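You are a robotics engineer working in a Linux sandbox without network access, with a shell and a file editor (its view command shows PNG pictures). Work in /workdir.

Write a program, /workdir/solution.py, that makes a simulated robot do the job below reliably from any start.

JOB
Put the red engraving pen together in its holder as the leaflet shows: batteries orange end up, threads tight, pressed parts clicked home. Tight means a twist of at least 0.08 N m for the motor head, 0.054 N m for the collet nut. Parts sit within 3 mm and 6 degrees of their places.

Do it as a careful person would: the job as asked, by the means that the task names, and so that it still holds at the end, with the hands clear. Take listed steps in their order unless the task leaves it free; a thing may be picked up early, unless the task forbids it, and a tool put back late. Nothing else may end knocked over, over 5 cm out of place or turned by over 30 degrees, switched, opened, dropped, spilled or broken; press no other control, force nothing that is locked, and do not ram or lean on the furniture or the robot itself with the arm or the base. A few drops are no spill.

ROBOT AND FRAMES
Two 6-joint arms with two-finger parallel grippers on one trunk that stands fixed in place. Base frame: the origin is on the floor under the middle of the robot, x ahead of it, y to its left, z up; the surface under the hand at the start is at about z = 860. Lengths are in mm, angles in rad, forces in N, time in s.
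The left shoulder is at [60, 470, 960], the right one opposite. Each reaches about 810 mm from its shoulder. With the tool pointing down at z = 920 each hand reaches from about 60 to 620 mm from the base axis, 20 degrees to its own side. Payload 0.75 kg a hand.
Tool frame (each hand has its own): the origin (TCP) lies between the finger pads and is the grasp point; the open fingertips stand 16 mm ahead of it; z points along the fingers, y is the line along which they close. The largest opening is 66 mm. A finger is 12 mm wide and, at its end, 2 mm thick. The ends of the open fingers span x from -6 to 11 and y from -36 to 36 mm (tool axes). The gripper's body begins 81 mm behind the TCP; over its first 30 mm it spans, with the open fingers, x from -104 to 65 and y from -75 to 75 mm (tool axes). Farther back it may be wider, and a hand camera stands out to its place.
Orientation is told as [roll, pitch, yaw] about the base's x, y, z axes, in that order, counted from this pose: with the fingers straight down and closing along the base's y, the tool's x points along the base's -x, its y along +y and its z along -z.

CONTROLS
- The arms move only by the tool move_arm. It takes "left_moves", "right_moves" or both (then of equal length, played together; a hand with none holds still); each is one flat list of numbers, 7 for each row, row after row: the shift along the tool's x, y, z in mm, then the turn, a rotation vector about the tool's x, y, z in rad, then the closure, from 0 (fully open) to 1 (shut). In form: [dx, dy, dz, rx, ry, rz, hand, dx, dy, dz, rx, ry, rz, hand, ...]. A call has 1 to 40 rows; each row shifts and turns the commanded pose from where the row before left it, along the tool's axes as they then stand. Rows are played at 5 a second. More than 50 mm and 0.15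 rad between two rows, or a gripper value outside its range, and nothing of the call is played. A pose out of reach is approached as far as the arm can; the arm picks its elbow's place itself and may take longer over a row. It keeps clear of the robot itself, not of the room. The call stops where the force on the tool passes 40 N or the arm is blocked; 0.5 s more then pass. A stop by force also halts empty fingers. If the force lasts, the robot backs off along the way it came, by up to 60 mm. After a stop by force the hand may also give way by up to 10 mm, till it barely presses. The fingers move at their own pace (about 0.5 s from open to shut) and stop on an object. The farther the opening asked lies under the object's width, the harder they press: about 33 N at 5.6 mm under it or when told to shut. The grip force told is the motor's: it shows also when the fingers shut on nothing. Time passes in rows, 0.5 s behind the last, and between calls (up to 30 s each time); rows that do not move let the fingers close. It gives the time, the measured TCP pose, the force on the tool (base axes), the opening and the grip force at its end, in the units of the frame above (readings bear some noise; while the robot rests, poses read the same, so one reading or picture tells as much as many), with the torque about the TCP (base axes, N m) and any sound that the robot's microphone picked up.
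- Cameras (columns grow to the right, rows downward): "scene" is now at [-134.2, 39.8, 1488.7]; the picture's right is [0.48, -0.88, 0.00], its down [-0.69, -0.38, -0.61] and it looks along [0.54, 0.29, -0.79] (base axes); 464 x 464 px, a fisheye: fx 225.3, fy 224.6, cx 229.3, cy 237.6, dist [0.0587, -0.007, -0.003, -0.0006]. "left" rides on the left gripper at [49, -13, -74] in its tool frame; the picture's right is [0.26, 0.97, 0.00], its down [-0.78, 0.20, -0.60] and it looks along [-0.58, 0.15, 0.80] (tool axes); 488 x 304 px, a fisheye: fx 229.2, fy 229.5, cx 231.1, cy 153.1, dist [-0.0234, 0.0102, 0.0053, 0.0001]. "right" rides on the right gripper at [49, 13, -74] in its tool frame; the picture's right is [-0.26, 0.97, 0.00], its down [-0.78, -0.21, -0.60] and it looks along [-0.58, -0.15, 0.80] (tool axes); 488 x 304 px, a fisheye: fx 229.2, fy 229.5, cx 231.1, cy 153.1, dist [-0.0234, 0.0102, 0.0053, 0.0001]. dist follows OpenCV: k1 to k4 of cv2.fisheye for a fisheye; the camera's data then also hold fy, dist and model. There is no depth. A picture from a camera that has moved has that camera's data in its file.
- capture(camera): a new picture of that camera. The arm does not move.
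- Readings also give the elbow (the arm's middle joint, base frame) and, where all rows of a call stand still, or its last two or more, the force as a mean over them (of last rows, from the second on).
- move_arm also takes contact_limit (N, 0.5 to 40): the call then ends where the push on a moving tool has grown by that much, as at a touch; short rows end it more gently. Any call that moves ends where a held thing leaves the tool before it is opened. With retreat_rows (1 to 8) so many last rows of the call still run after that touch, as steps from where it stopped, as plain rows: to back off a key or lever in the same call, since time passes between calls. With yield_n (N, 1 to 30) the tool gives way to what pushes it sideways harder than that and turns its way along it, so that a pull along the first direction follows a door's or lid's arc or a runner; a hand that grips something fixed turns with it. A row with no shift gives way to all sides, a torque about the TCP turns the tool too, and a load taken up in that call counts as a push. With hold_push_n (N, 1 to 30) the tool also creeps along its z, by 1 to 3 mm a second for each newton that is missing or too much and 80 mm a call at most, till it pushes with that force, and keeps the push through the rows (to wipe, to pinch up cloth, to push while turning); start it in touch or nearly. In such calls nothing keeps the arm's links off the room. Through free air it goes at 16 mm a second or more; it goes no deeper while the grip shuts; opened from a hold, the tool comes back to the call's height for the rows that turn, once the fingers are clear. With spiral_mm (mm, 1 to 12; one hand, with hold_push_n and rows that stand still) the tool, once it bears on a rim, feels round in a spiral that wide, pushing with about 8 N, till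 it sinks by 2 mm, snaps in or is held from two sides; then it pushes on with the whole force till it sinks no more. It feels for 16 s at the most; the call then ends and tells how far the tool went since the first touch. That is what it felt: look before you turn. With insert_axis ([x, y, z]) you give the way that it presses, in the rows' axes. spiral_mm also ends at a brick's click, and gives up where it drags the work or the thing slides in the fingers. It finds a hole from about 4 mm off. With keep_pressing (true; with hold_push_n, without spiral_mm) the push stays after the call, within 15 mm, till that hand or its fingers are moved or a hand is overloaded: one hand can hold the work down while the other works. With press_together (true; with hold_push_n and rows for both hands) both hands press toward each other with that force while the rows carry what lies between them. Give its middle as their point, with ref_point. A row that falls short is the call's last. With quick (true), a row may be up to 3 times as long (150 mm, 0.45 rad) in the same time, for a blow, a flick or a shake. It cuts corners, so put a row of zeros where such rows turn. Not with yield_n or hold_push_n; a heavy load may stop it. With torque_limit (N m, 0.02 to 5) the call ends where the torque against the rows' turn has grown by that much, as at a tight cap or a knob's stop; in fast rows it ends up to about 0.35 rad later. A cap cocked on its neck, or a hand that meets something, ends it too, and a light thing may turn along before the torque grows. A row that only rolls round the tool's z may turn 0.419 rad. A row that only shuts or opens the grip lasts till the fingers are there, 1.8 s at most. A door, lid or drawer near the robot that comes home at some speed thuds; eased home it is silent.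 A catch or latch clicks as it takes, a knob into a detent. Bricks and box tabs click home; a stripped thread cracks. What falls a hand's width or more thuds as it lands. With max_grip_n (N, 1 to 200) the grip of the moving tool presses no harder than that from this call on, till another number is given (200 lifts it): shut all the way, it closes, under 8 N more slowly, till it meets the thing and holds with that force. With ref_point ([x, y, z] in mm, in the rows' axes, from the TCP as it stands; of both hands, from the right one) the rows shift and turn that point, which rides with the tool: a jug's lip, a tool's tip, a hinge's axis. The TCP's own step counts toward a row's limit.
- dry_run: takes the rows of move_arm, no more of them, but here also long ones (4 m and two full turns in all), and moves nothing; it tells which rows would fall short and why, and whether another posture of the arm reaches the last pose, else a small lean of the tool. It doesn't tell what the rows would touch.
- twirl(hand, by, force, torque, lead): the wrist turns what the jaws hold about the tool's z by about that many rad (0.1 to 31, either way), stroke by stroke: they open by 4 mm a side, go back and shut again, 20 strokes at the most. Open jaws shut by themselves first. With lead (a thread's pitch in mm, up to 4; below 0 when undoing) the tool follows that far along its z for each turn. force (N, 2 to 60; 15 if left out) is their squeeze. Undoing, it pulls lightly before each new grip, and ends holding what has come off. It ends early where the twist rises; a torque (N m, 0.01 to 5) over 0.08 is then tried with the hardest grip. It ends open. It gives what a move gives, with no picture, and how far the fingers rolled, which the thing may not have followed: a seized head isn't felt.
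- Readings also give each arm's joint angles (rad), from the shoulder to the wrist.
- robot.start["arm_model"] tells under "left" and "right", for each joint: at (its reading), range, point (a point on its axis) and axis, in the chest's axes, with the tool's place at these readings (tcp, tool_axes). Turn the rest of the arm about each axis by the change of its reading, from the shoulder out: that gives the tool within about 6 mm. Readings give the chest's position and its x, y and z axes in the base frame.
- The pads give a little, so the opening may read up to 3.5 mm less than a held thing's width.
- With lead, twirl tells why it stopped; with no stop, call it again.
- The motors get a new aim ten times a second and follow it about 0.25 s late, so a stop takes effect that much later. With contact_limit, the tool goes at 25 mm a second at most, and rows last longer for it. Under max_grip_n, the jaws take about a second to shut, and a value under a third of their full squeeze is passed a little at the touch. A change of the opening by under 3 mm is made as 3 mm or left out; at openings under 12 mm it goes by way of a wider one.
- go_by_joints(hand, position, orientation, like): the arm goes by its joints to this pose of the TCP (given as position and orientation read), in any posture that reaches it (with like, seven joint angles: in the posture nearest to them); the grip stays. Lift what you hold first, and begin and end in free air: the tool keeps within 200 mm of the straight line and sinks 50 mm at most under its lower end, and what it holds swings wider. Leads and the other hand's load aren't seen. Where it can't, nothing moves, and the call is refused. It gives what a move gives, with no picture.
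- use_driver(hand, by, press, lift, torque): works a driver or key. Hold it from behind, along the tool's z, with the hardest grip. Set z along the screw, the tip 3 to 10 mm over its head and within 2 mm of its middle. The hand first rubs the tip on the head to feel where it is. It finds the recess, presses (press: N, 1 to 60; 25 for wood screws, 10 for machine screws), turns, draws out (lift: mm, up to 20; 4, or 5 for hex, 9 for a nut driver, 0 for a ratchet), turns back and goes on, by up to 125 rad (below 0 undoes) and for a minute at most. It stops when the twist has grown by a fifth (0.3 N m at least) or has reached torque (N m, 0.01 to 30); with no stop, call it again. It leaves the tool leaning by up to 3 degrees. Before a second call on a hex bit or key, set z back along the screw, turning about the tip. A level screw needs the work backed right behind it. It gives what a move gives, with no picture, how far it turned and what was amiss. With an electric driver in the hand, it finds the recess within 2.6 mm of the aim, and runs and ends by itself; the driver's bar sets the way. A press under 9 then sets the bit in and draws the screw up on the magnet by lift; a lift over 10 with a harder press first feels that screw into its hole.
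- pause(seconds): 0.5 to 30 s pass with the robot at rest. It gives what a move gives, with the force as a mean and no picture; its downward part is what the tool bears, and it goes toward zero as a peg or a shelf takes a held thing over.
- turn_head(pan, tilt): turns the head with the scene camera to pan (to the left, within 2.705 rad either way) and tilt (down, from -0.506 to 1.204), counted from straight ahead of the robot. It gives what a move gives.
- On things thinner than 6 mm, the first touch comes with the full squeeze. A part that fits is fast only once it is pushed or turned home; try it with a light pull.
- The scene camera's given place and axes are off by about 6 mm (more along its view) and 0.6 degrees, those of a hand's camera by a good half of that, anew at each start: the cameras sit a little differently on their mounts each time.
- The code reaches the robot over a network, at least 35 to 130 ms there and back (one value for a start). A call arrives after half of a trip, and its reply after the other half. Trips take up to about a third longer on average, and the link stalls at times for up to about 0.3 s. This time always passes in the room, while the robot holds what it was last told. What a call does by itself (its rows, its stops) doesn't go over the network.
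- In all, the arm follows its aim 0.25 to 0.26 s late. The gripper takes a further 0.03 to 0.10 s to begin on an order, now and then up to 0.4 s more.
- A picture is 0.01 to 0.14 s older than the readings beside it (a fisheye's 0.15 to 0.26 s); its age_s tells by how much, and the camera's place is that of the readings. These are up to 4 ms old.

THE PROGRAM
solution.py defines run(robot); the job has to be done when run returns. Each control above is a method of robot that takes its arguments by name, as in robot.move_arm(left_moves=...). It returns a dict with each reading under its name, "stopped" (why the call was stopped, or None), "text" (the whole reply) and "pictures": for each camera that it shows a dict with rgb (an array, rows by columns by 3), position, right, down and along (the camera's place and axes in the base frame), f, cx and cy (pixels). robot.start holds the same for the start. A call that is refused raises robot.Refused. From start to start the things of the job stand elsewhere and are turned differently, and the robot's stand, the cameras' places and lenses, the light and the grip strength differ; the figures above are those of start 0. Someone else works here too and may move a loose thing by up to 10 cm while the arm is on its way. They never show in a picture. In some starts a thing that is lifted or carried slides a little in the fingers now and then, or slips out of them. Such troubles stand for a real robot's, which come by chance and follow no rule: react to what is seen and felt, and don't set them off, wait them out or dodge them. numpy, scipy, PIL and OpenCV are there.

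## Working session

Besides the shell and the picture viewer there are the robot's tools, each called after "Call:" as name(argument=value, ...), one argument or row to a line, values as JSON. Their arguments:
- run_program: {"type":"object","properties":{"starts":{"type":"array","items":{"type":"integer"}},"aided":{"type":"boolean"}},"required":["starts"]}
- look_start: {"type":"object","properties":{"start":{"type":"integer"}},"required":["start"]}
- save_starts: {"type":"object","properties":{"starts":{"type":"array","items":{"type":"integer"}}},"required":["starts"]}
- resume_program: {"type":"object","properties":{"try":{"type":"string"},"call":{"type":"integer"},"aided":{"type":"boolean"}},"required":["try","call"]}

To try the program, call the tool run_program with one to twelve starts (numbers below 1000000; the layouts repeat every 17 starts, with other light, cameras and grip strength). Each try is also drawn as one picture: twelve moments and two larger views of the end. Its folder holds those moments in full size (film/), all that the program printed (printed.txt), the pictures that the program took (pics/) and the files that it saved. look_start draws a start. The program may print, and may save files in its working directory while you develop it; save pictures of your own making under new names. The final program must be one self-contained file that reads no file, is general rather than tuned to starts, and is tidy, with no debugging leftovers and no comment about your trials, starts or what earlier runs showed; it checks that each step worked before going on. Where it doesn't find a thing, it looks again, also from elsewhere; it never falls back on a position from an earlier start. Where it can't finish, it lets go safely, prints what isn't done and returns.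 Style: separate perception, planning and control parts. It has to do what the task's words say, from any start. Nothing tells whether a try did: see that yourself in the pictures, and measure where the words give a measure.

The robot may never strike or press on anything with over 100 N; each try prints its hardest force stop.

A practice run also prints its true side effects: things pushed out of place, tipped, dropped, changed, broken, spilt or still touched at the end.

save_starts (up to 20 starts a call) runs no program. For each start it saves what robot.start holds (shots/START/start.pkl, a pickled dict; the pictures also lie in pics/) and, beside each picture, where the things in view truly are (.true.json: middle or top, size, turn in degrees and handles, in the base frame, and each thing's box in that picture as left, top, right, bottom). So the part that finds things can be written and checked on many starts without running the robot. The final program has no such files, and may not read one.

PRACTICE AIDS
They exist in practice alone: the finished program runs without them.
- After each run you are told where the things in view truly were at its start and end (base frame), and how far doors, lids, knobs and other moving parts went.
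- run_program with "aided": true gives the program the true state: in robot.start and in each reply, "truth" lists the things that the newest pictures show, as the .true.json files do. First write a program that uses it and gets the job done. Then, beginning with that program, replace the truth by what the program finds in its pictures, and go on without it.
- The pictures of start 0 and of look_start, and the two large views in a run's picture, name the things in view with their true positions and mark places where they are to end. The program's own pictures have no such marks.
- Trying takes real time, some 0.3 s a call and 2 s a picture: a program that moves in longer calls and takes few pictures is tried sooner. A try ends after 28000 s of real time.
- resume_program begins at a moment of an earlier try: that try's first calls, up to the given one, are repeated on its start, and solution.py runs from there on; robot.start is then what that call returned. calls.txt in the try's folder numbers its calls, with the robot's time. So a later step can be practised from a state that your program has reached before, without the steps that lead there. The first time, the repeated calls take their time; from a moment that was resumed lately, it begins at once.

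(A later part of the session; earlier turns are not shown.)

```bash
cd /workdir && ls && wc -l dev/* && cat mk pr
```

```text
__pycache__
dev
mk
old
pics
pr
runs
shots
solution.py
start0
tmp
tools
  174 dev/a_geom.py
  219 dev/b_model.py
   36 dev/base.py
  329 dev/c_see.py
  158 dev/d_plan.py
  164 dev/e_ctrl.py
   55 dev/f_job.py
   32 dev/kin.py
  107 dev/vis.py
   21 dev/x1.py
   14 dev/x10.py
   25 dev/x2.py
   16 dev/x3.py
   22 dev/x4.py
    7 dev/x5.py
   13 dev/x6.py
   17 dev/x7.py
   19 dev/x8.py
   18 dev/x9.py
   19 dev/xc.py
   53 dev/z_dev.py
 1518 total
#!/bin/sh
# mk [experiment] : build solution.py
cd /workdir/dev
if [ -n "$1" ]; then cat a_geom.py b_model.py c_see.py d_plan.py e_ctrl.py f_job.py z_dev.py xc.py $1.py > ../solution.py
else cat a_geom.py b_model.py c_see.py d_plan.py e_ctrl.py f_job.py g_run.py > ../solution.py; fi
python -m py_compile ../solution.py
#!/bin/sh
cat /workdir/runs/$(printf %03d $1)_*/printed.txt | tr -s ' ' | cut -c1-${2:-200}
```

```bash
cd /workdir && cat dev/a_geom.py dev/b_model.py
```

```text
"""Puts the red engraving pen together in its holder.

Perception fits edge models of the parts to the camera pictures and learns from them how far the arms'
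readings are off.  Planning chooses hands, grips and paths that are in reach and clear.  Control moves
the soft arms in closed loop.  The job at the end strings the leaflet's steps together and checks each.
Lengths are in mm, angles in rad, and poses are 4 x 4 matrices in the base frame unless said otherwise.
"""
import itertools

import cv2
import numpy as np
from scipy.spatial import ConvexHull
from scipy.spatial.transform import Rotation

# ======================================================================================================
# Geometry
# ======================================================================================================

DEG = np.pi / 180
UP = np.array([0., 0., 1.])
FINGERS_DOWN = np.diag([-1., 1., -1.])


class Trouble(Exception):
    """A step did not work out."""


def norm(v):
    return np.linalg.norm(v, axis=-1)


def unit(v):
    return v / (norm(v)[..., None] + 1e-12)


def wrap(angle):
    return (angle + np.pi) % (2 * np.pi) - np.pi


def rot(vector):
    return cv2.Rodrigues(np.asarray(vector, float))[0]


def rot_x(a):
    return rot([a, 0, 0])


def rot_y(a):
    return rot([0, a, 0])


def rot_z(a):
    return rot([0, 0, a])


def rotvec(R):
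    return Rotation.from_matrix(R).as_rotvec()


def swing(a, b):
    """The shortest rotation vector that takes direction a to direction b."""
    axis = np.cross(a, b)
    return unit(axis) * np.arctan2(norm(axis), a @ b)


def pose(p=(0, 0, 0), R=np.eye(3)):
    T = np.eye(4)
    T[:3, :3], T[:3, 3] = R, p
    return T


def inverse(T):
    return np.linalg.inv(T)


def apply(T, points):
    return np.asarray(points, float) @ T[:3, :3].T + T[:3, 3]


def shifted(T, by):
    return pose(T[:3, 3] + by, T[:3, :3])


def nudged(T, twist, about=None):
    """T shifted by twist[:3] and turned by twist[3:] about its own origin or the given point."""
    centre = T[:3, 3] if about is None else about
    R = rot(twist[3:])
    return pose(centre + R @ (T[:3, 3] - centre) + twist[:3], R @ T[:3, :3])


def twist_between(A, B):
    return np.r_[B[:3, 3] - A[:3, 3], rotvec(B[:3, :3] @ A[:3, :3].T)]


def lever(offset):
    """Turns a twist about one point into the same twist about a point that lies this far from it."""
    M = np.eye(6)
    M[:3, 3:] = np.cross(offset, np.eye(3))
    return M


def both(R):
    """Applies a rotation to both halves of a twist."""
    return np.kron(np.eye(2), R)


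def leaning(azimuth, tilt):
    """Tool axes with the fingers leaning from straight down toward the azimuth, the camera below them."""
    return rot_z(azimuth) @ rot_y(-tilt) @ FINGERS_DOWN


def heading(v):
    return np.arctan2(v[1], v[0])


class Linkage:
    """Kinematics of one arm.  Joints: waist, shoulder, elbow, forearm roll, wrist pitch, tool turn."""
    UPPER, CRANK, FORE, HAND = 305.85, 0.196, 300., 199.7
    FLANGE = np.array([[0., 0., 1.], [0., 1., 0.], [-1., 0., 0.]])
    LOW = np.array([-3.05, -1.81, 0.04, -3.05, -1.83, -3.05])
    HIGH = np.array([3.05, 1.22, 3.10, 3.05, 2.19, 3.05])

    def __init__(self, side, shoulder):
        self.shoulder = shoulder
        self.mirror = 1 if side == 'right' else -1
        self.signs = np.array([self.mirror, 1, 1, self.mirror, 1, self.mirror])

    def from_reading(self, angles):
        return np.delete(angles, 2) * self.signs

    def to_reading(self, q):
        return np.insert(q * self.signs, 2, 0.)

    def chain(self, q):
        """The tool's pose, and a point on each joint's axis with that axis."""
        waist = rot_z(q[0])
        elbow = self.shoulder + waist @ rot_y(q[1] + self.CRANK)[:, 2] * self.UPPER
        fore = waist @ rot_y(q[1] + q[2] - np.pi / 2)
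        wrist = elbow + fore[:, 0] * self.FORE
        rolled = fore @ rot_x(q[3])
        R = rolled @ rot_y(q[4]) @ rot_x(q[5]) @ self.FLANGE
        points = np.array([self.shoulder, self.shoulder, elbow, wrist, wrist, wrist])
        axes = np.array([UP, waist[:, 1], waist[:, 1], fore[:, 0], rolled[:, 1], R[:, 2]])
        return pose(wrist + R[:, 2] * self.HAND, R), points, axes

    def forward(self, q):
        return self.chain(q)[0]

    def jacobian(self, q):
        T, points, axes = self.chain(q)
        return np.vstack([np.cross(axes, T[:3, 3] - points).T, axes.T])

    def slack(self, T):
        """How much farther the arm could stretch at this pose."""
        return self.UPPER + self.FORE - norm(T[:3, 3] - T[:3, 2] * self.HAND - self.shoulder)

    def solve(self, T, near=np.zeros(6)):
        """The joint angles for a pose, with the wrist as near to the given angles as can be, or None."""
        w = T[:3, 3] - T[:3, 2] * self.HAND - self.shoulder
        d = norm(w)
        if not 100 < d < self.UPPER + self.FORE:
            return None
        upper = np.arccos((self.UPPER ** 2 + d * d - self.FORE ** 2) / (2 * self.UPPER * d))
        fore = np.arccos((self.FORE ** 2 + d * d - self.UPPER ** 2) / (2 * self.FORE * d))
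        slope = np.arccos(w[2] / d)
        arm = [heading(w), slope - upper - self.CRANK, upper + fore + self.CRANK]
        M = (rot_z(arm[0]) @ rot_y(slope + fore - np.pi / 2)).T @ T[:3, :3] @ self.FLANGE.T
        pitch = np.arccos(np.clip(M[0, 0], -1, 1))
        options = [np.array(arm + [np.arctan2(s * M[1, 0], -s * M[2, 0]), s * pitch,
                                   np.arctan2(s * M[0, 1], s * M[0, 2])]) for s in (1, -1)]
        options = [q for q in options if (q > self.LOW).all() and (q < self.HIGH).all()]
        return min(options, key=lambda q: abs(q[3] - near[3]), default=None)


# ======================================================================================================
# Models of the things
# ======================================================================================================

def stations(length, spacing):
    """Evenly spread fractions of a line, as a column."""
    n = max(2, int(round(length / spacing)))
    return ((np.arange(n) + .5) / n)[:, None]


class Hull:
    """A convex solid that hides things and is in the way, but has no edges to look for."""

    def __init__(self, corners):
        self.corners = np.array(corners, float)
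        self.planes = np.unique(ConvexHull(self.corners).equations.round(6), axis=0)

    def edges(self, eye):
        return []

    def hides(self, points, eye, grow):
        height = points @ self.planes[:, :3].T + self.planes[:, 3] - grow
        rate = (eye - points) @ self.planes[:, :3].T + 1e-9
        crossing = -height / rate
        return (np.where(rate < 0, crossing, 0).max(1).clip(0) < np.where(rate > 0, crossing, 1).min(1).clip(None, 1))

    def distance(self, points):
        return (points @ self.planes[:, :3].T + self.planes[:, 3]).max(1)

    def surface(self, spacing):
        """Points over the solid's skin, for clearance checks."""
        hull = ConvexHull(self.corners)
        points = [self.corners]
        for a, b, c in self.corners[hull.simplices]:
            n = int(max(norm(a - b), norm(b - c), norm(c - a)) / spacing) + 1
            points.append([a + (b - a) * i / n + (c - a) * j / n for i in range(n + 1) for j in range(n + 1 - i)])
        points = np.vstack(points)
        return points[np.sort(np.unique(np.round(points / spacing * 1.5), axis=0, return_index=True)[1])]


class Box(Hull):
    """A box whose edges may be rounded; a rounded edge shows only where it bounds the outline."""

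    def __init__(self, low, high, fillet=0., spacing=5., trust=1., foot=1.):
        super().__init__(list(itertools.product(*zip(low, high))))
        self.low, self.high = np.array(low, float), np.array(high, float)
        self.fillet, self.spacing, self.trust, self.foot = fillet, spacing, trust, foot

    def edges(self, eye):
        found = []
        for a, i, j in itertools.product(range(3) if self.trust else (), (-1, 1), (-1, 1)):
            b, c = (a + 1) % 3, (a + 2) % 3
            start, along = self.low.copy(), np.eye(3)[a]
            start[b] = self.high[b] if i > 0 else self.low[b]
            start[c] = self.high[c] if j > 0 else self.low[c]
            trust = self.trust * (self.foot if a != 2 and start[2] == self.low[2] else 1)
            view = eye - start
            faces = int(view[b] * i > 0) + int(view[c] * j > 0)
            if not trust or faces == 0 or (faces == 2 and self.fillet):
                continue
            out = unit(np.array([-view[c], view[b]]))
            start[[b, c]] += self.fillet * (out * np.sign(out @ [i, j]) - [i, j])
            length = self.high[a] - self.low[a] - 2 * self.fillet
            points = start + along * (self.fillet + length * stations(length, self.spacing))
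            found.append((points, np.tile(along, (len(points), 1)), trust))
        return found

    def hides(self, points, eye, grow):
        return super().hides(points, eye, grow - 0.45 * self.fillet * (grow < 0))

    def distance(self, points):
        beyond = np.maximum(self.low - points, points - self.high)
        return norm(beyond.clip(0)) + beyond.max(1).clip(None, 0)


class Round:
    """A turned solid about an upright axis: bands (z0, r0, z1, r1), and rims (z, r) that show as circles."""

    def __init__(self, bands, rims, at=(0, 0, 0), spacing=2.5, trust=1., clear=False):
        self.bands, self.rims, self.at = bands, rims, np.array(at, float)
        self.spacing, self.trust, self.clear = spacing, trust, clear

    def edges(self, eye):
        eye = eye - self.at
        found = []
        for z0, r0, z1, r1 in self.bands:
            grazing = (r0 + (r1 - r0) / (z1 - z0) * (eye[2] - z0)) / (norm(eye[:2]) + 1e-9)
            for a in heading(eye) + np.arccos(grazing) * np.array([-1, 1]) if abs(grazing) < 1 else ():
                start = np.array([r0 * np.cos(a), r0 * np.sin(a), z0])
                line = np.array([r1 * np.cos(a), r1 * np.sin(a), z1]) - start
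                points = self.at + start + line * stations(norm(line), self.spacing)
                found.append((points, np.tile(unit(line), (len(points), 1)), self.trust))
        for z, r in self.rims:
            a = heading(eye) + 2 * np.pi * stations(2 * np.pi * max(r, 3), self.spacing)[:, 0]
            points = self.at + np.c_[r * np.cos(a), r * np.sin(a), z + 0 * a]
            found.append((points, np.c_[-np.sin(a), np.cos(a), 0 * a], self.trust * .5))
        return found

    def hides(self, points, eye, grow):
        sight, points = eye - points + 1e-9, points - self.at
        hidden = np.zeros(len(points), bool)
        for z0, r0, z1, r1 in () if self.clear else self.bands:
            ends = (np.array([[z0 - grow], [z1 + grow]]) - points[:, 2]) / sight[:, 2]
            first, last = ends.min(0).clip(0), ends.max(0).clip(None, 1)
            taper = (r1 - r0) / (z1 - z0)
            radius, widening = r0 + grow + taper * (points[:, 2] - z0), taper * sight[:, 2]
            a = (sight[:, :2] ** 2).sum(1) - widening ** 2
            b = (points[:, :2] * sight[:, :2]).sum(1) - radius * widening
            c = (points[:, :2] ** 2).sum(1) - radius ** 2
            t = np.array([first, last, np.clip(-b / a.clip(1e-9), first, last)])
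            hidden |= (last > first) & (((a * t + 2 * b) * t + c).min(0) < 0)
        return hidden

    def distance(self, points):
        points = points - self.at
        radius, z = norm(points[:, :2]), points[:, 2]
        beyond = np.array([[radius - max(r0, r1), np.maximum(z0 - z, z - z1)] for z0, r0, z1, r1 in self.bands])
        return (np.linalg.norm(beyond.clip(0), axis=1) + beyond.max(1).clip(None, 0)).min(0)

    def surface(self, spacing):
        a = np.arange(8) * np.pi / 4
        return self.at + np.vstack([np.c_[r * np.cos(a), r * np.sin(a), z + 0 * a] for z0, r0, z1, r1 in self.bands
                                    for z, r in np.linspace([z0, r0], [z1, r1], int((z1 - z0) / spacing) + 2)])


class Body:
    """A rigid thing.  `place` is its pose in the frame of what carries it: a hand, a body or nothing."""

    def __init__(self, name, shapes, place=np.eye(4), carrier=None):
        self.name, self.shapes, self.place, self.carrier = name, shapes, place, carrier

    @property
    def pose(self):
        return self.place if self.carrier is None else self.carrier.pose @ self.place

    def put(self, T, carrier):
        self.place = T if carrier is None else inverse(carrier.pose) @ T
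        self.carrier = carrier

    def rides_on(self, other):
        return self is other or self.carrier is other or (isinstance(self.carrier, Body) and self.carrier.rides_on(other))

    def point(self, height):
        return apply(self.pose, UP * height)


TABLE_Z = 860.
BOARD_TOP = 9.

# The board's frame lies on the table under its middle; each part's frame lies in the middle of its foot.
BOARD = [Box((-89, -177.2, 0), (89, 177.2, BOARD_TOP), spacing=12, trust=.3),
         Box((-26.5, 72, BOARD_TOP), (69, 171.5, 22.7), spacing=8, trust=.5, foot=.5),
         Round([(0, 7.95, 16, 7.95)], [(0, 7.95), (16, 7.95)], at=(-39.9, -91.7, BOARD_TOP), spacing=4),
         Round([(0, 8.8, 7.8, 8.8)], [(0, 8.8), (7.8, 8.8)], at=(45, -152.7, BOARD_TOP), spacing=5, trust=.5),
         Round([(0, 6.6, 7.8, 6.6)], [(0, 6.6), (7.8, 6.6)], at=(-40, -152.5, BOARD_TOP), spacing=5, trust=.5)]
HOLDER = [Box((-44.5, -44.5, 0), (44.5, 44.5, 12), fillet=2, foot=.3),
          Box((-18.85, -18.85, 12), (18.85, 18.85, 41.9), spacing=4, foot=.5),
          Box((-11.35, -11.35, 41.85), (11.35, 11.35, 41.9), spacing=4, foot=0)]
HOLDER_AT = (20, 0, BOARD_TOP)
LEAFLET = [Hull([(x, y, z) for x, z in ((-97, 0), (97, 0), (38, 265)) for y in (-210, 210)])]


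class Part(Body):
    """A part of the pen: its model, its length, and its place on the board if it has one."""
    KINDS = {
        'barrel': (96, (48.15, 93.8, 9), [Box((-10.8, -10.8, 0), (10.8, 10.8, 86), fillet=2.5, spacing=3),
                                          Round([(86, 8.05, 95.8, 8.05)], [(95.8, 8.05), (95.8, 6.3)], spacing=2)]),
        'battery': (44, (48.3, 148.8, 9), [Round([(0, 5.05, 42.8, 5.05)], [(0, 5.05), (30.8, 5.05), (42.8, 5.05)])]),
        'second battery': (44, (-6.6, 148.8, 9), [Round([(0, 5.05, 42.8, 5.05)], [(0, 5.05), (30.8, 5.05), (42.8, 5.05)])]),
        'motor head': (66, (45, -91.9, 9), [Round([(0, 11.4, 16, 11.4), (16, 9.45, 43, 9.45), (43, 3.5, 66, 3.5)],
                                                  [(0, 11.4), (16, 9.45), (43, 9.1), (66, 3.5)], spacing=2)]),
        'sleeve': (28, None, [Round([(0, 12.9, 28, 12.9)], [(0, 12.7), (0, 9.8), (28, 12.7), (28, 9.8)])]),
        'nose ring': (9, (-59.7, 55, 9), [Round([(0, 12.7, 5, 12.7), (5, 12.7, 9, 10.45)],
                                                [(0, 12.7), (9, 10.45), (9, 3.65)], spacing=2)]),
        'burr': (38, (-39.9, -91.7, 14), [Round([(0, 1.17, 38, 1.17)], [], spacing=1.5)]),
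        'collet nut': (15.5, (-63.5, 112, 9), [Round([(0, 6.9, 12, 6.9), (12, 6.9, 15.5, 5)],
                                                     [(0, 6.9), (15.5, 5)], spacing=1.5)]),
        'cap': (46, None, [Round([(0, 10, 46, 10)], [(0, 10), (46, 9.3)], clear=True)]),
    }

    def __init__(self, name):
        self.length, self.home, shapes = self.KINDS[name]
        super().__init__(name, shapes)
        self.skin = np.vstack([shape.surface(8) for shape in shapes])


class Gripper:
    """The shape of a hand in its tool frame."""
    TIP = np.array([3.8, 0, 15.4])
    FINGER = Hull([(-.7, 0, 15.4), (8.3, 0, 15.4), (-.7, 2.6, 15.4), (8.9, 2.6, 15.4), (-26, 7, -52), (19, 6.5, -48),
                   (20, 26, -39), (-22, 26, -39)])
    KNUCKLE = Box((-29, 7, -72), (29, 32, -42), trust=0)
    # Edges of one finger that its own camera sees: start, end, number of samples, least contrast.
    OUTLINE = [((-.71, .05, 15.37), (8.25, .1, 15.44), 4, 8), ((-.71, .05, 15.37), (-20.13, 5.43, -38.35), 14, 8),
               ((9.33, 3.13, 13.55), (19.22, 23.86, -35.07), 14, 8), ((2.62, 2.08, -1.93), (-14.41, 6.6, -50.12), 10, 1.5),
               ((2.62, 2.08, -1.93), (9.74, 5.56, -37.92), 10, 1.5)]

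    def __init__(self, mount):
        x, y, z = mount[:3, 3]
        self.frame = [Box((-32, -76, -103), (24, 76, -70), trust=0), Box((-107, -25, -137), (-30, 25, -85), trust=0),
                      Box((-38, -32, -225), (32, 32, -100), trust=0)]
        self.camera = Box((20, y - 13, z - 22), (x + 19, y + 13, z + 8), trust=0)
        self.frame_skin = np.vstack([box.surface(22) for box in self.frame] + [self.camera.surface(14)])
        self.finger_skin = np.vstack([self.FINGER.surface(6), self.KNUCKLE.surface(16)])

    @staticmethod
    def jaws(width):
        """Frames of the two fingers; the second is mirrored."""
        return [pose((0, side * width / 2, 0), np.diag([1., side, 1.])) for side in (1, -1)]

    def solids(self, T, width, camera=True):
        """The hand's solids with their poses."""
        return ([(shape, T @ jaw) for jaw in self.jaws(width) for shape in (self.FINGER, self.KNUCKLE)]
                + [(shape, T) for shape in self.frame + [self.camera] * camera])

    def fingers_skin(self, width):
        return np.vstack([apply(jaw, self.finger_skin) for jaw in self.jaws(width)])
```

```bash
cd /workdir && cat dev/c_see.py
```

```text
# ======================================================================================================
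# Perception
# ======================================================================================================

def camera_pose(data):
    axes = np.array([data['right'], data['down'], data['along']]).T
    return pose(data['position'], Rotation.from_matrix(axes).as_matrix())


def spread(shift, turn):
    """Covariance of a twist from standard deviations in mm and degrees."""
    return np.diag(np.r_[np.ones(3) * shift, np.ones(3) * turn * DEG] ** 2)


class Picture:
    """A fisheye picture.  The camera sits at `mount` on `base`, which is known within `doubt`."""
    RIM = 246

    def __init__(self, data, base, mount, doubt, arm=None):
        self.focal, self.centre = np.array([data['f'], data['fy']]), np.array([data['cx'], data['cy']])
        self.dist = np.array(data['dist'])
        self.rgb = np.asarray(data['rgb'])
        self.image = cv2.GaussianBlur(self.rgb.astype('f4'), (0, 0), .7)
        self.base, self.mount, self.doubt, self.arm = base, mount, doubt, arm
        self.width = arm.width if arm else None
        self.tensors = {}

    @property
    def camera(self):
        return self.base @ self.mount

    @property
    def eye(self):
        return self.camera[:3, 3]

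    def stretch(self, angle):
        return 1 + np.polyval(np.r_[self.dist[::-1], 0], angle * angle)

    def project(self, points):
        p = apply(inverse(self.camera), points)
        off_axis = norm(p[..., :2]) + 1e-9
        angle = np.arctan2(off_axis, p[..., 2]).clip(0, 1.6)
        return self.centre + self.focal * p[..., :2] * (angle * self.stretch(angle) / off_axis)[..., None]

    def ray(self, pixels):
        p = (pixels - self.centre) / self.focal
        angle = radius = norm(p)
        for _ in range(8):
            angle = radius / self.stretch(angle)
        return np.concatenate([unit(p) * np.sin(angle)[..., None], np.cos(angle)[..., None]], -1) @ self.camera[:3, :3].T

    def inside(self, pixels):
        return ((pixels > 3).all(-1) & (pixels < np.array(self.rgb.shape[1::-1]) - 4).all(-1)
                & (norm(pixels - self.centre) < self.RIM))

    def trace(self, points, tangents):
        """Pixels of points on edges, the edges' normals there, and which of them are of use."""
        pixels = self.project(points)
        along = self.project(points + .1 * tangents) - pixels
        usable = self.inside(pixels) & (norm(along) * norm(points - self.eye) > .025 * self.focal[0])
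        return pixels, unit(along)[..., ::-1] * [1, -1], usable

    def sample(self, pixels, image=None):
        image = self.image if image is None else image
        flat = pixels.reshape(-1, 2).astype('f4')
        grid = np.pad(flat, ((0, 1000 - len(flat) % 1000), (0, 0))).reshape(-1, 1000, 2)
        values = cv2.remap(image, grid, None, cv2.INTER_LINEAR, borderMode=cv2.BORDER_REPLICATE)
        return values.reshape(-1, *image.shape[2:])[:len(flat)].reshape(*pixels.shape[:-1], *image.shape[2:])

    def tensor(self, blur):
        """The direction of the edge at each pixel, near full strength for all but faint edges."""
        if blur not in self.tensors:
            gx, gy = cv2.Sobel(self.image, cv2.CV_32F, 1, 0) / 8, cv2.Sobel(self.image, cv2.CV_32F, 0, 1) / 8
            tensor = np.dstack([(gx * gx).sum(2), (gx * gy).sum(2), (gy * gy).sum(2)])
            tensor /= (np.sqrt(tensor[..., 0] + tensor[..., 2]) + 4)[..., None] ** 2
            self.tensors[blur] = cv2.GaussianBlur(tensor, (0, 0), blur)
        return self.tensors[blur]

    def agreement(self, pixels, normals, blur):
        """Near 1 where the picture has an edge with that normal, near 0 or below elsewhere."""
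        a, b = normals[..., 0], normals[..., 1]
        weights = np.stack([a * a - b * b / 2, 3 * a * b, b * b - a * a / 2], -1)
        return (self.sample(pixels, self.tensor(blur)) * weights).sum(-1)

    def find_edges(self, pixels, normals, reach):
        """How far along each normal the likeliest edge lies, and its contrast."""
        steps = np.arange(-reach - 1.5, reach + 1.6, .5)
        lines = pixels[:, None] + steps[:, None] * normals[:, None]
        sideways = (normals[:, ::-1] * [1, -1])[:, None]
        profile = sum(self.sample(lines + k * sideways) for k in (-1, 0, 1)) / 3
        slope = norm(profile[:, 2:] - profile[:, :-2])
        before, here, after = slope[:, :-2], slope[:, 1:-1], slope[:, 2:]
        merit = ((here >= before) & (here > after)) * np.sqrt(here) * np.exp(-(steps[2:-2] / reach) ** 2)
        best = np.arange(len(pixels)), merit.argmax(1)
        fine = .25 * (before - after)[best] / (before - 2 * here + after)[best].clip(None, -1e-6)
        found = merit[best] > 0
        return np.where(found, steps[2:-2][best[1]] + fine, 0), here[best] * found

    def sensitivity(self, points, pixels, normals):
        """How many pixels each point moves along its normal for a mm along each axis."""
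        return np.stack([((self.project(points + 1e-3 * e) - pixels) * normals).sum(1) for e in np.eye(3)], 1) * 1e3


class Calibration:
    """A Kalman filter for how a hand's true pose differs from what its motors tell.

    The state holds the joints' offsets, the sag of three joints, a twist of the arm's foot about the
    middle of the work, and a small twist of the hand that takes up what is left and wanders as it moves.
    """
    PRIOR = np.r_[[.04] * 6, [.012] * 3, 10, 10, 3, .004, .004, .03, 1.5, 1.5, 1.5, .005, .005, .005]
    WANDER = spread(.9, .25)
    PIVOT = np.array([400., 0., TABLE_Z])

    def __init__(self, linkage):
        self.linkage, self.state, self.last_seen = linkage, np.zeros(len(self.PRIOR)), None
        self.cov = np.diag(self.PRIOR ** 2)

    def loads(self, q):
        T, points, axes = self.linkage.chain(q)
        return np.diag(-np.cross(axes, T[:3, 3] - 100 * T[:3, 2] - points)[:, 2] / 300)[:, [1, 2, 4]]

    def offsets(self, q):
        return self.state[:6] + self.loads(q) @ self.state[6:9]

    def frames(self):
        return nudged(np.eye(4), self.state[9:15], self.PIVOT), nudged(np.eye(4), self.state[15:])

    def true(self, q, read=None):
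        """The true pose at motor angles q.  `read` is the pose that the motors tell, if finer than q."""
        foot, hand = self.frames()
        finer = np.eye(4) if read is None else inverse(self.linkage.forward(q)) @ read
        return foot @ self.linkage.forward(q + self.offsets(q)) @ finer @ hand

    def motors(self, T, near=np.zeros(6)):
        """The motor angles that truly give the pose, or None."""
        foot, hand = self.frames()
        q = self.linkage.solve(inverse(foot) @ T @ inverse(hand), near)
        return None if q is None else q - self.offsets(q)

    def jacobian(self, q):
        T, joints = self.true(q), self.linkage.jacobian(q + self.offsets(q))
        return np.hstack([joints, joints @ self.loads(q), lever(T[:3, 3] - self.PIVOT), both(T[:3, :3])])

    def doubt(self, q):
        """The covariance of the true pose, for a picture taken now."""
        moved = 1. if self.last_seen is None else min(1., .05 + 8 * np.abs(q - self.last_seen).max())
        self.cov[15:, 15:] += self.WANDER * moved
        self.last_seen = q
        J = self.jacobian(q)
        return J @ self.cov @ J.T

    def learn(self, q, correction, left):
        """Takes in that a picture moved the pose at q by this twist and left this covariance."""
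        J = self.jacobian(q)
        before = J @ self.cov @ J.T
        gain = self.cov @ J.T @ np.linalg.inv(before)
        self.state = self.state + gain @ correction
        self.cov = self.cov - gain @ (before - left) @ gain.T


class Outline:
    """The edge points of all things that one picture should show."""

    def __init__(self, picture, bodies, arms, wanted=None):
        eye, rows = picture.eye, []
        solids = [(shape, body.pose, -.3) for body in bodies for shape in body.shapes]
        for arm in arms:
            own = arm is picture.arm
            hand = arm.gripper.solids(picture.base, picture.width, False) if own else arm.gripper.solids(arm.pose, arm.width)
            solids += [(shape, T, .6 if own else 1.5) for shape, T in hand]
        for body in wanted or bodies:
            T = body.pose
            rows += [(apply(T, points), tangents @ T[:3, :3].T, np.full(len(points), trust), np.full(len(points), body))
                     for shape in body.shapes for points, tangents, trust in shape.edges(apply(inverse(T), eye))]
        points, tangents, trust, owner = (np.concatenate(column) for column in zip(*rows))
        pixels, normals, seen = picture.trace(points, tangents)
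        for shape, T, grow in solids:
            back = inverse(T)
            seen[seen] = ~shape.hides(apply(back, points[seen]), apply(back, eye), grow)
        crowding = (norm(picture.project(points + 2.5 * tangents) - pixels) / 3).clip(0, 1)
        self.points, self.tangents, self.trust, self.owner, self.pixels, self.normals = (
            column[seen] for column in (points, tangents, trust * crowding, owner, pixels, normals))


def robust_weights(offsets, contrast, reach):
    return (contrast > 2) * (contrast / 10).clip(0, 1) / (1 + (offsets / (.3 * reach)) ** 2) / .6 ** 2


class Eyes:
    """Fits the models of the things to pictures."""
    NEAR, FAR = (3, 2, 1.5, 1.5), (7, 5, 4, 3, 2, 1.5, 1.5)

    def __init__(self, bodies, arms):
        self.bodies, self.arms = bodies, arms

    def outline(self, picture, wanted=None):
        return Outline(picture, self.bodies, self.arms, wanted)

    def score(self, pictures, wanted):
        """How well the pictures show these bodies where they are thought to be, and how much of them."""
        total = weight = 0
        for picture in pictures:
            seen = self.outline(picture, wanted)
            offsets, contrast = picture.find_edges(seen.pixels, seen.normals, 2)
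            match = picture.agreement(seen.pixels, seen.normals, .5) * np.exp(-offsets ** 2) * (contrast > 2)
            total, weight = total + match @ seen.trust, weight + seen.trust.sum()
        return total / (weight + 1e-6), weight

    def fit(self, pictures, loose=(), reaches=NEAR, priors=None):
        """Moves the cameras and the loose bodies until the models' edges lie on those of the pictures.

        `loose` pairs each body with the covariance of its pose in its own frame; `priors` are the poses
        about which the covariances hold.  Returns the covariance of each camera and body after the fit.
        """
        movers = list(pictures) + [body for body, _ in loose]
        priors = priors or {}
        homes = [priors.get(m, m.base if isinstance(m, Picture) else m.place) for m in movers]
        size = 6 * len(movers)
        for reach in reaches:
            H, b = np.zeros((size, size)), np.zeros(size)
            frames = [m.base if isinstance(m, Picture) else m.pose for m in movers]
            for picture in pictures:
                seen = self.outline(picture)
                offsets, contrast = picture.find_edges(seen.pixels, seen.normals, reach)
                pull = picture.sensitivity(seen.points, seen.pixels, seen.normals)
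                J = np.hstack([np.hstack([pull, np.cross(seen.points - T[:3, 3], pull)])
                               * (self.carried(seen.owner, m) - (m is picture))[:, None] for m, T in zip(movers, frames)])
                weighted = J.T * seen.trust * robust_weights(offsets, contrast, reach)
                H, b = H + weighted @ J, b + weighted @ offsets
            for k, (mover, T, home) in enumerate(zip(movers, frames, homes)):
                if k < len(pictures):
                    cov = mover.doubt
                else:
                    home = T @ inverse(mover.place) @ home
                    cov = both(home[:3, :3]) @ loose[k - len(pictures)][1] @ both(home[:3, :3]).T
                block, information = slice(6 * k, 6 * k + 6), np.linalg.inv(cov)
                H[block, block] += information
                b[block] += information @ twist_between(T, home)
            steps = np.linalg.solve(H, b).reshape(-1, 6)
            for body, T, step in list(zip(movers, frames, steps))[len(pictures):]:
                body.place = body.place @ inverse(T) @ nudged(T, step)
            for picture, step in zip(pictures, steps):
                self.move_camera(picture, nudged(picture.base, step))
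        cov = np.linalg.inv(H)
        return {mover: cov[6 * k:6 * k + 6, 6 * k:6 * k + 6] for k, mover in enumerate(movers)}

    def carried(self, owners, mover):
        """1 for each edge point that moves with this body, or with the hand of this picture."""
        carrier = mover.arm if isinstance(mover, Picture) else mover
        riders = {body for body in self.bodies if carrier is not None and body.rides_on(carrier)}
        return np.array([owner in riders for owner in owners], float)

    @staticmethod
    def move_camera(picture, base):
        picture.base = base
        if picture.arm and picture.arm.latest is picture:
            picture.arm.pose = base

    def aim_camera(self, picture, span, rolls=(0,), tries=1):
        """Finds the camera's pose when it may be off by up to `span` pixels.  Returns score and covariance."""
        prior, options = picture.base, []
        seen = self.outline(picture, [body for body in self.bodies if not body.rides_on(picture.arm)])
        if len(seen.points) < 30:
            return 0., picture.doubt
        keep = slice(None, None, len(seen.points) // 200 + 1)
        middle = np.average(seen.pixels, 0, seen.trust)
        shifts = np.array(list(itertools.product(np.arange(-span, span + 1, 2.), repeat=2)))
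        for roll in rolls:
            R = rot_z(roll * DEG)[:2, :2]
            pixels = middle + (seen.pixels[keep] - middle) @ R.T + shifts[:, None]
            scores = picture.agreement(pixels, seen.normals[keep] @ R.T, 2.) @ seen.trust[keep]
            sight = picture.ray(middle)
            turn = swing(picture.ray(middle + shifts[scores.argmax()]), sight) - sight * roll * DEG
            options.append((scores.max(), nudged(prior, np.r_[0, 0, 0, turn], picture.eye)))
        results = []
        for _, start in sorted(options, key=lambda option: -option[0])[:tries]:
            self.move_camera(picture, start)
            cov = self.fit([picture], reaches=self.FAR, priors={picture: prior})[picture]
            results.append((self.score([picture], None)[0], picture.base, cov))
        score, base, cov = max(results, key=lambda result: result[0])
        self.move_camera(picture, base)
        return score, cov

    def search(self, pictures, body, twists, about, blur=1.2):
        """Moves the body by the one of these twists (own axes, about own point) that suits the pictures best."""
        moves = np.array([body.pose @ nudged(np.eye(4), twist, about) @ inverse(body.pose) for twist in twists])
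        scores = np.zeros(len(moves))
        for picture in pictures:
            seen = self.outline(picture, [other for other in self.bodies if other.rides_on(body)])
            turns = moves[:, :3, :3].transpose(0, 2, 1)
            pixels, normals, usable = picture.trace(seen.points @ turns + moves[:, None, :3, 3], seen.tangents @ turns)
            scores += (picture.agreement(pixels, normals, blur) * usable) @ seen.trust
        body.place = body.place @ nudged(np.eye(4), twists[scores.argmax()], about)


def locate_camera_on_hand(pictures, given):
    """The camera's true pose in the tool frame, from the outlines of the open fingers.

    The pictures' bases are set to the tool frame for this.  Returns the pose and the share of edges found.
    """
    rows = [(apply(jaw, start + np.subtract(end, start) * ((np.arange(n) + 1) / (n + 1))[:, None]),
             np.tile(jaw[:3, :3] @ unit(np.subtract(end, start)), (n, 1)), np.full(n, least))
            for jaw in Gripper.jaws(pictures[0].width) for start, end, n, least in Gripper.OUTLINE]
    points, tangents, least = (np.concatenate(column) for column in zip(*rows))
    bases = [picture.base for picture in pictures]
    shifts = np.array(list(itertools.product(np.arange(-11, 11.1), np.arange(-7, 7.1), np.arange(-13, 13.1))))
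    scores = 0
    for picture in pictures:
        picture.base, picture.mount = np.eye(4), given
        pixels, normals, usable = picture.trace(points - shifts[:, None], tangents)
        scores = scores + (picture.agreement(pixels, normals, 1.5) * usable).sum(1)
    mount, information = shifted(given, shifts[scores.argmax()]), np.linalg.inv(spread(5, .25))
    for reach in Eyes.FAR[2:]:
        H, b, found = information.copy(), information @ twist_between(mount, given), []
        for picture in pictures:
            picture.mount = mount
            pixels, normals, usable = picture.trace(points, tangents)
            offsets, contrast = picture.find_edges(pixels, normals, reach)
            pull = picture.sensitivity(points, pixels, normals)
            J = -np.hstack([pull, np.cross(points - mount[:3, 3], pull)])
            weighted = J.T * usable * (contrast > least) / (1 + (offsets / (.25 * reach)) ** 2) / .5 ** 2 / len(pictures)
            H, b = H + weighted @ J, b + weighted @ offsets
            found.append(((contrast > least) & (np.abs(offsets) < .7))[usable & (least > 2)].mean())
        mount = nudged(mount, np.linalg.solve(H, b))
    for picture, base in zip(pictures, bases):
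        picture.base, picture.mount = base, mount
    return mount, np.mean(found)
```

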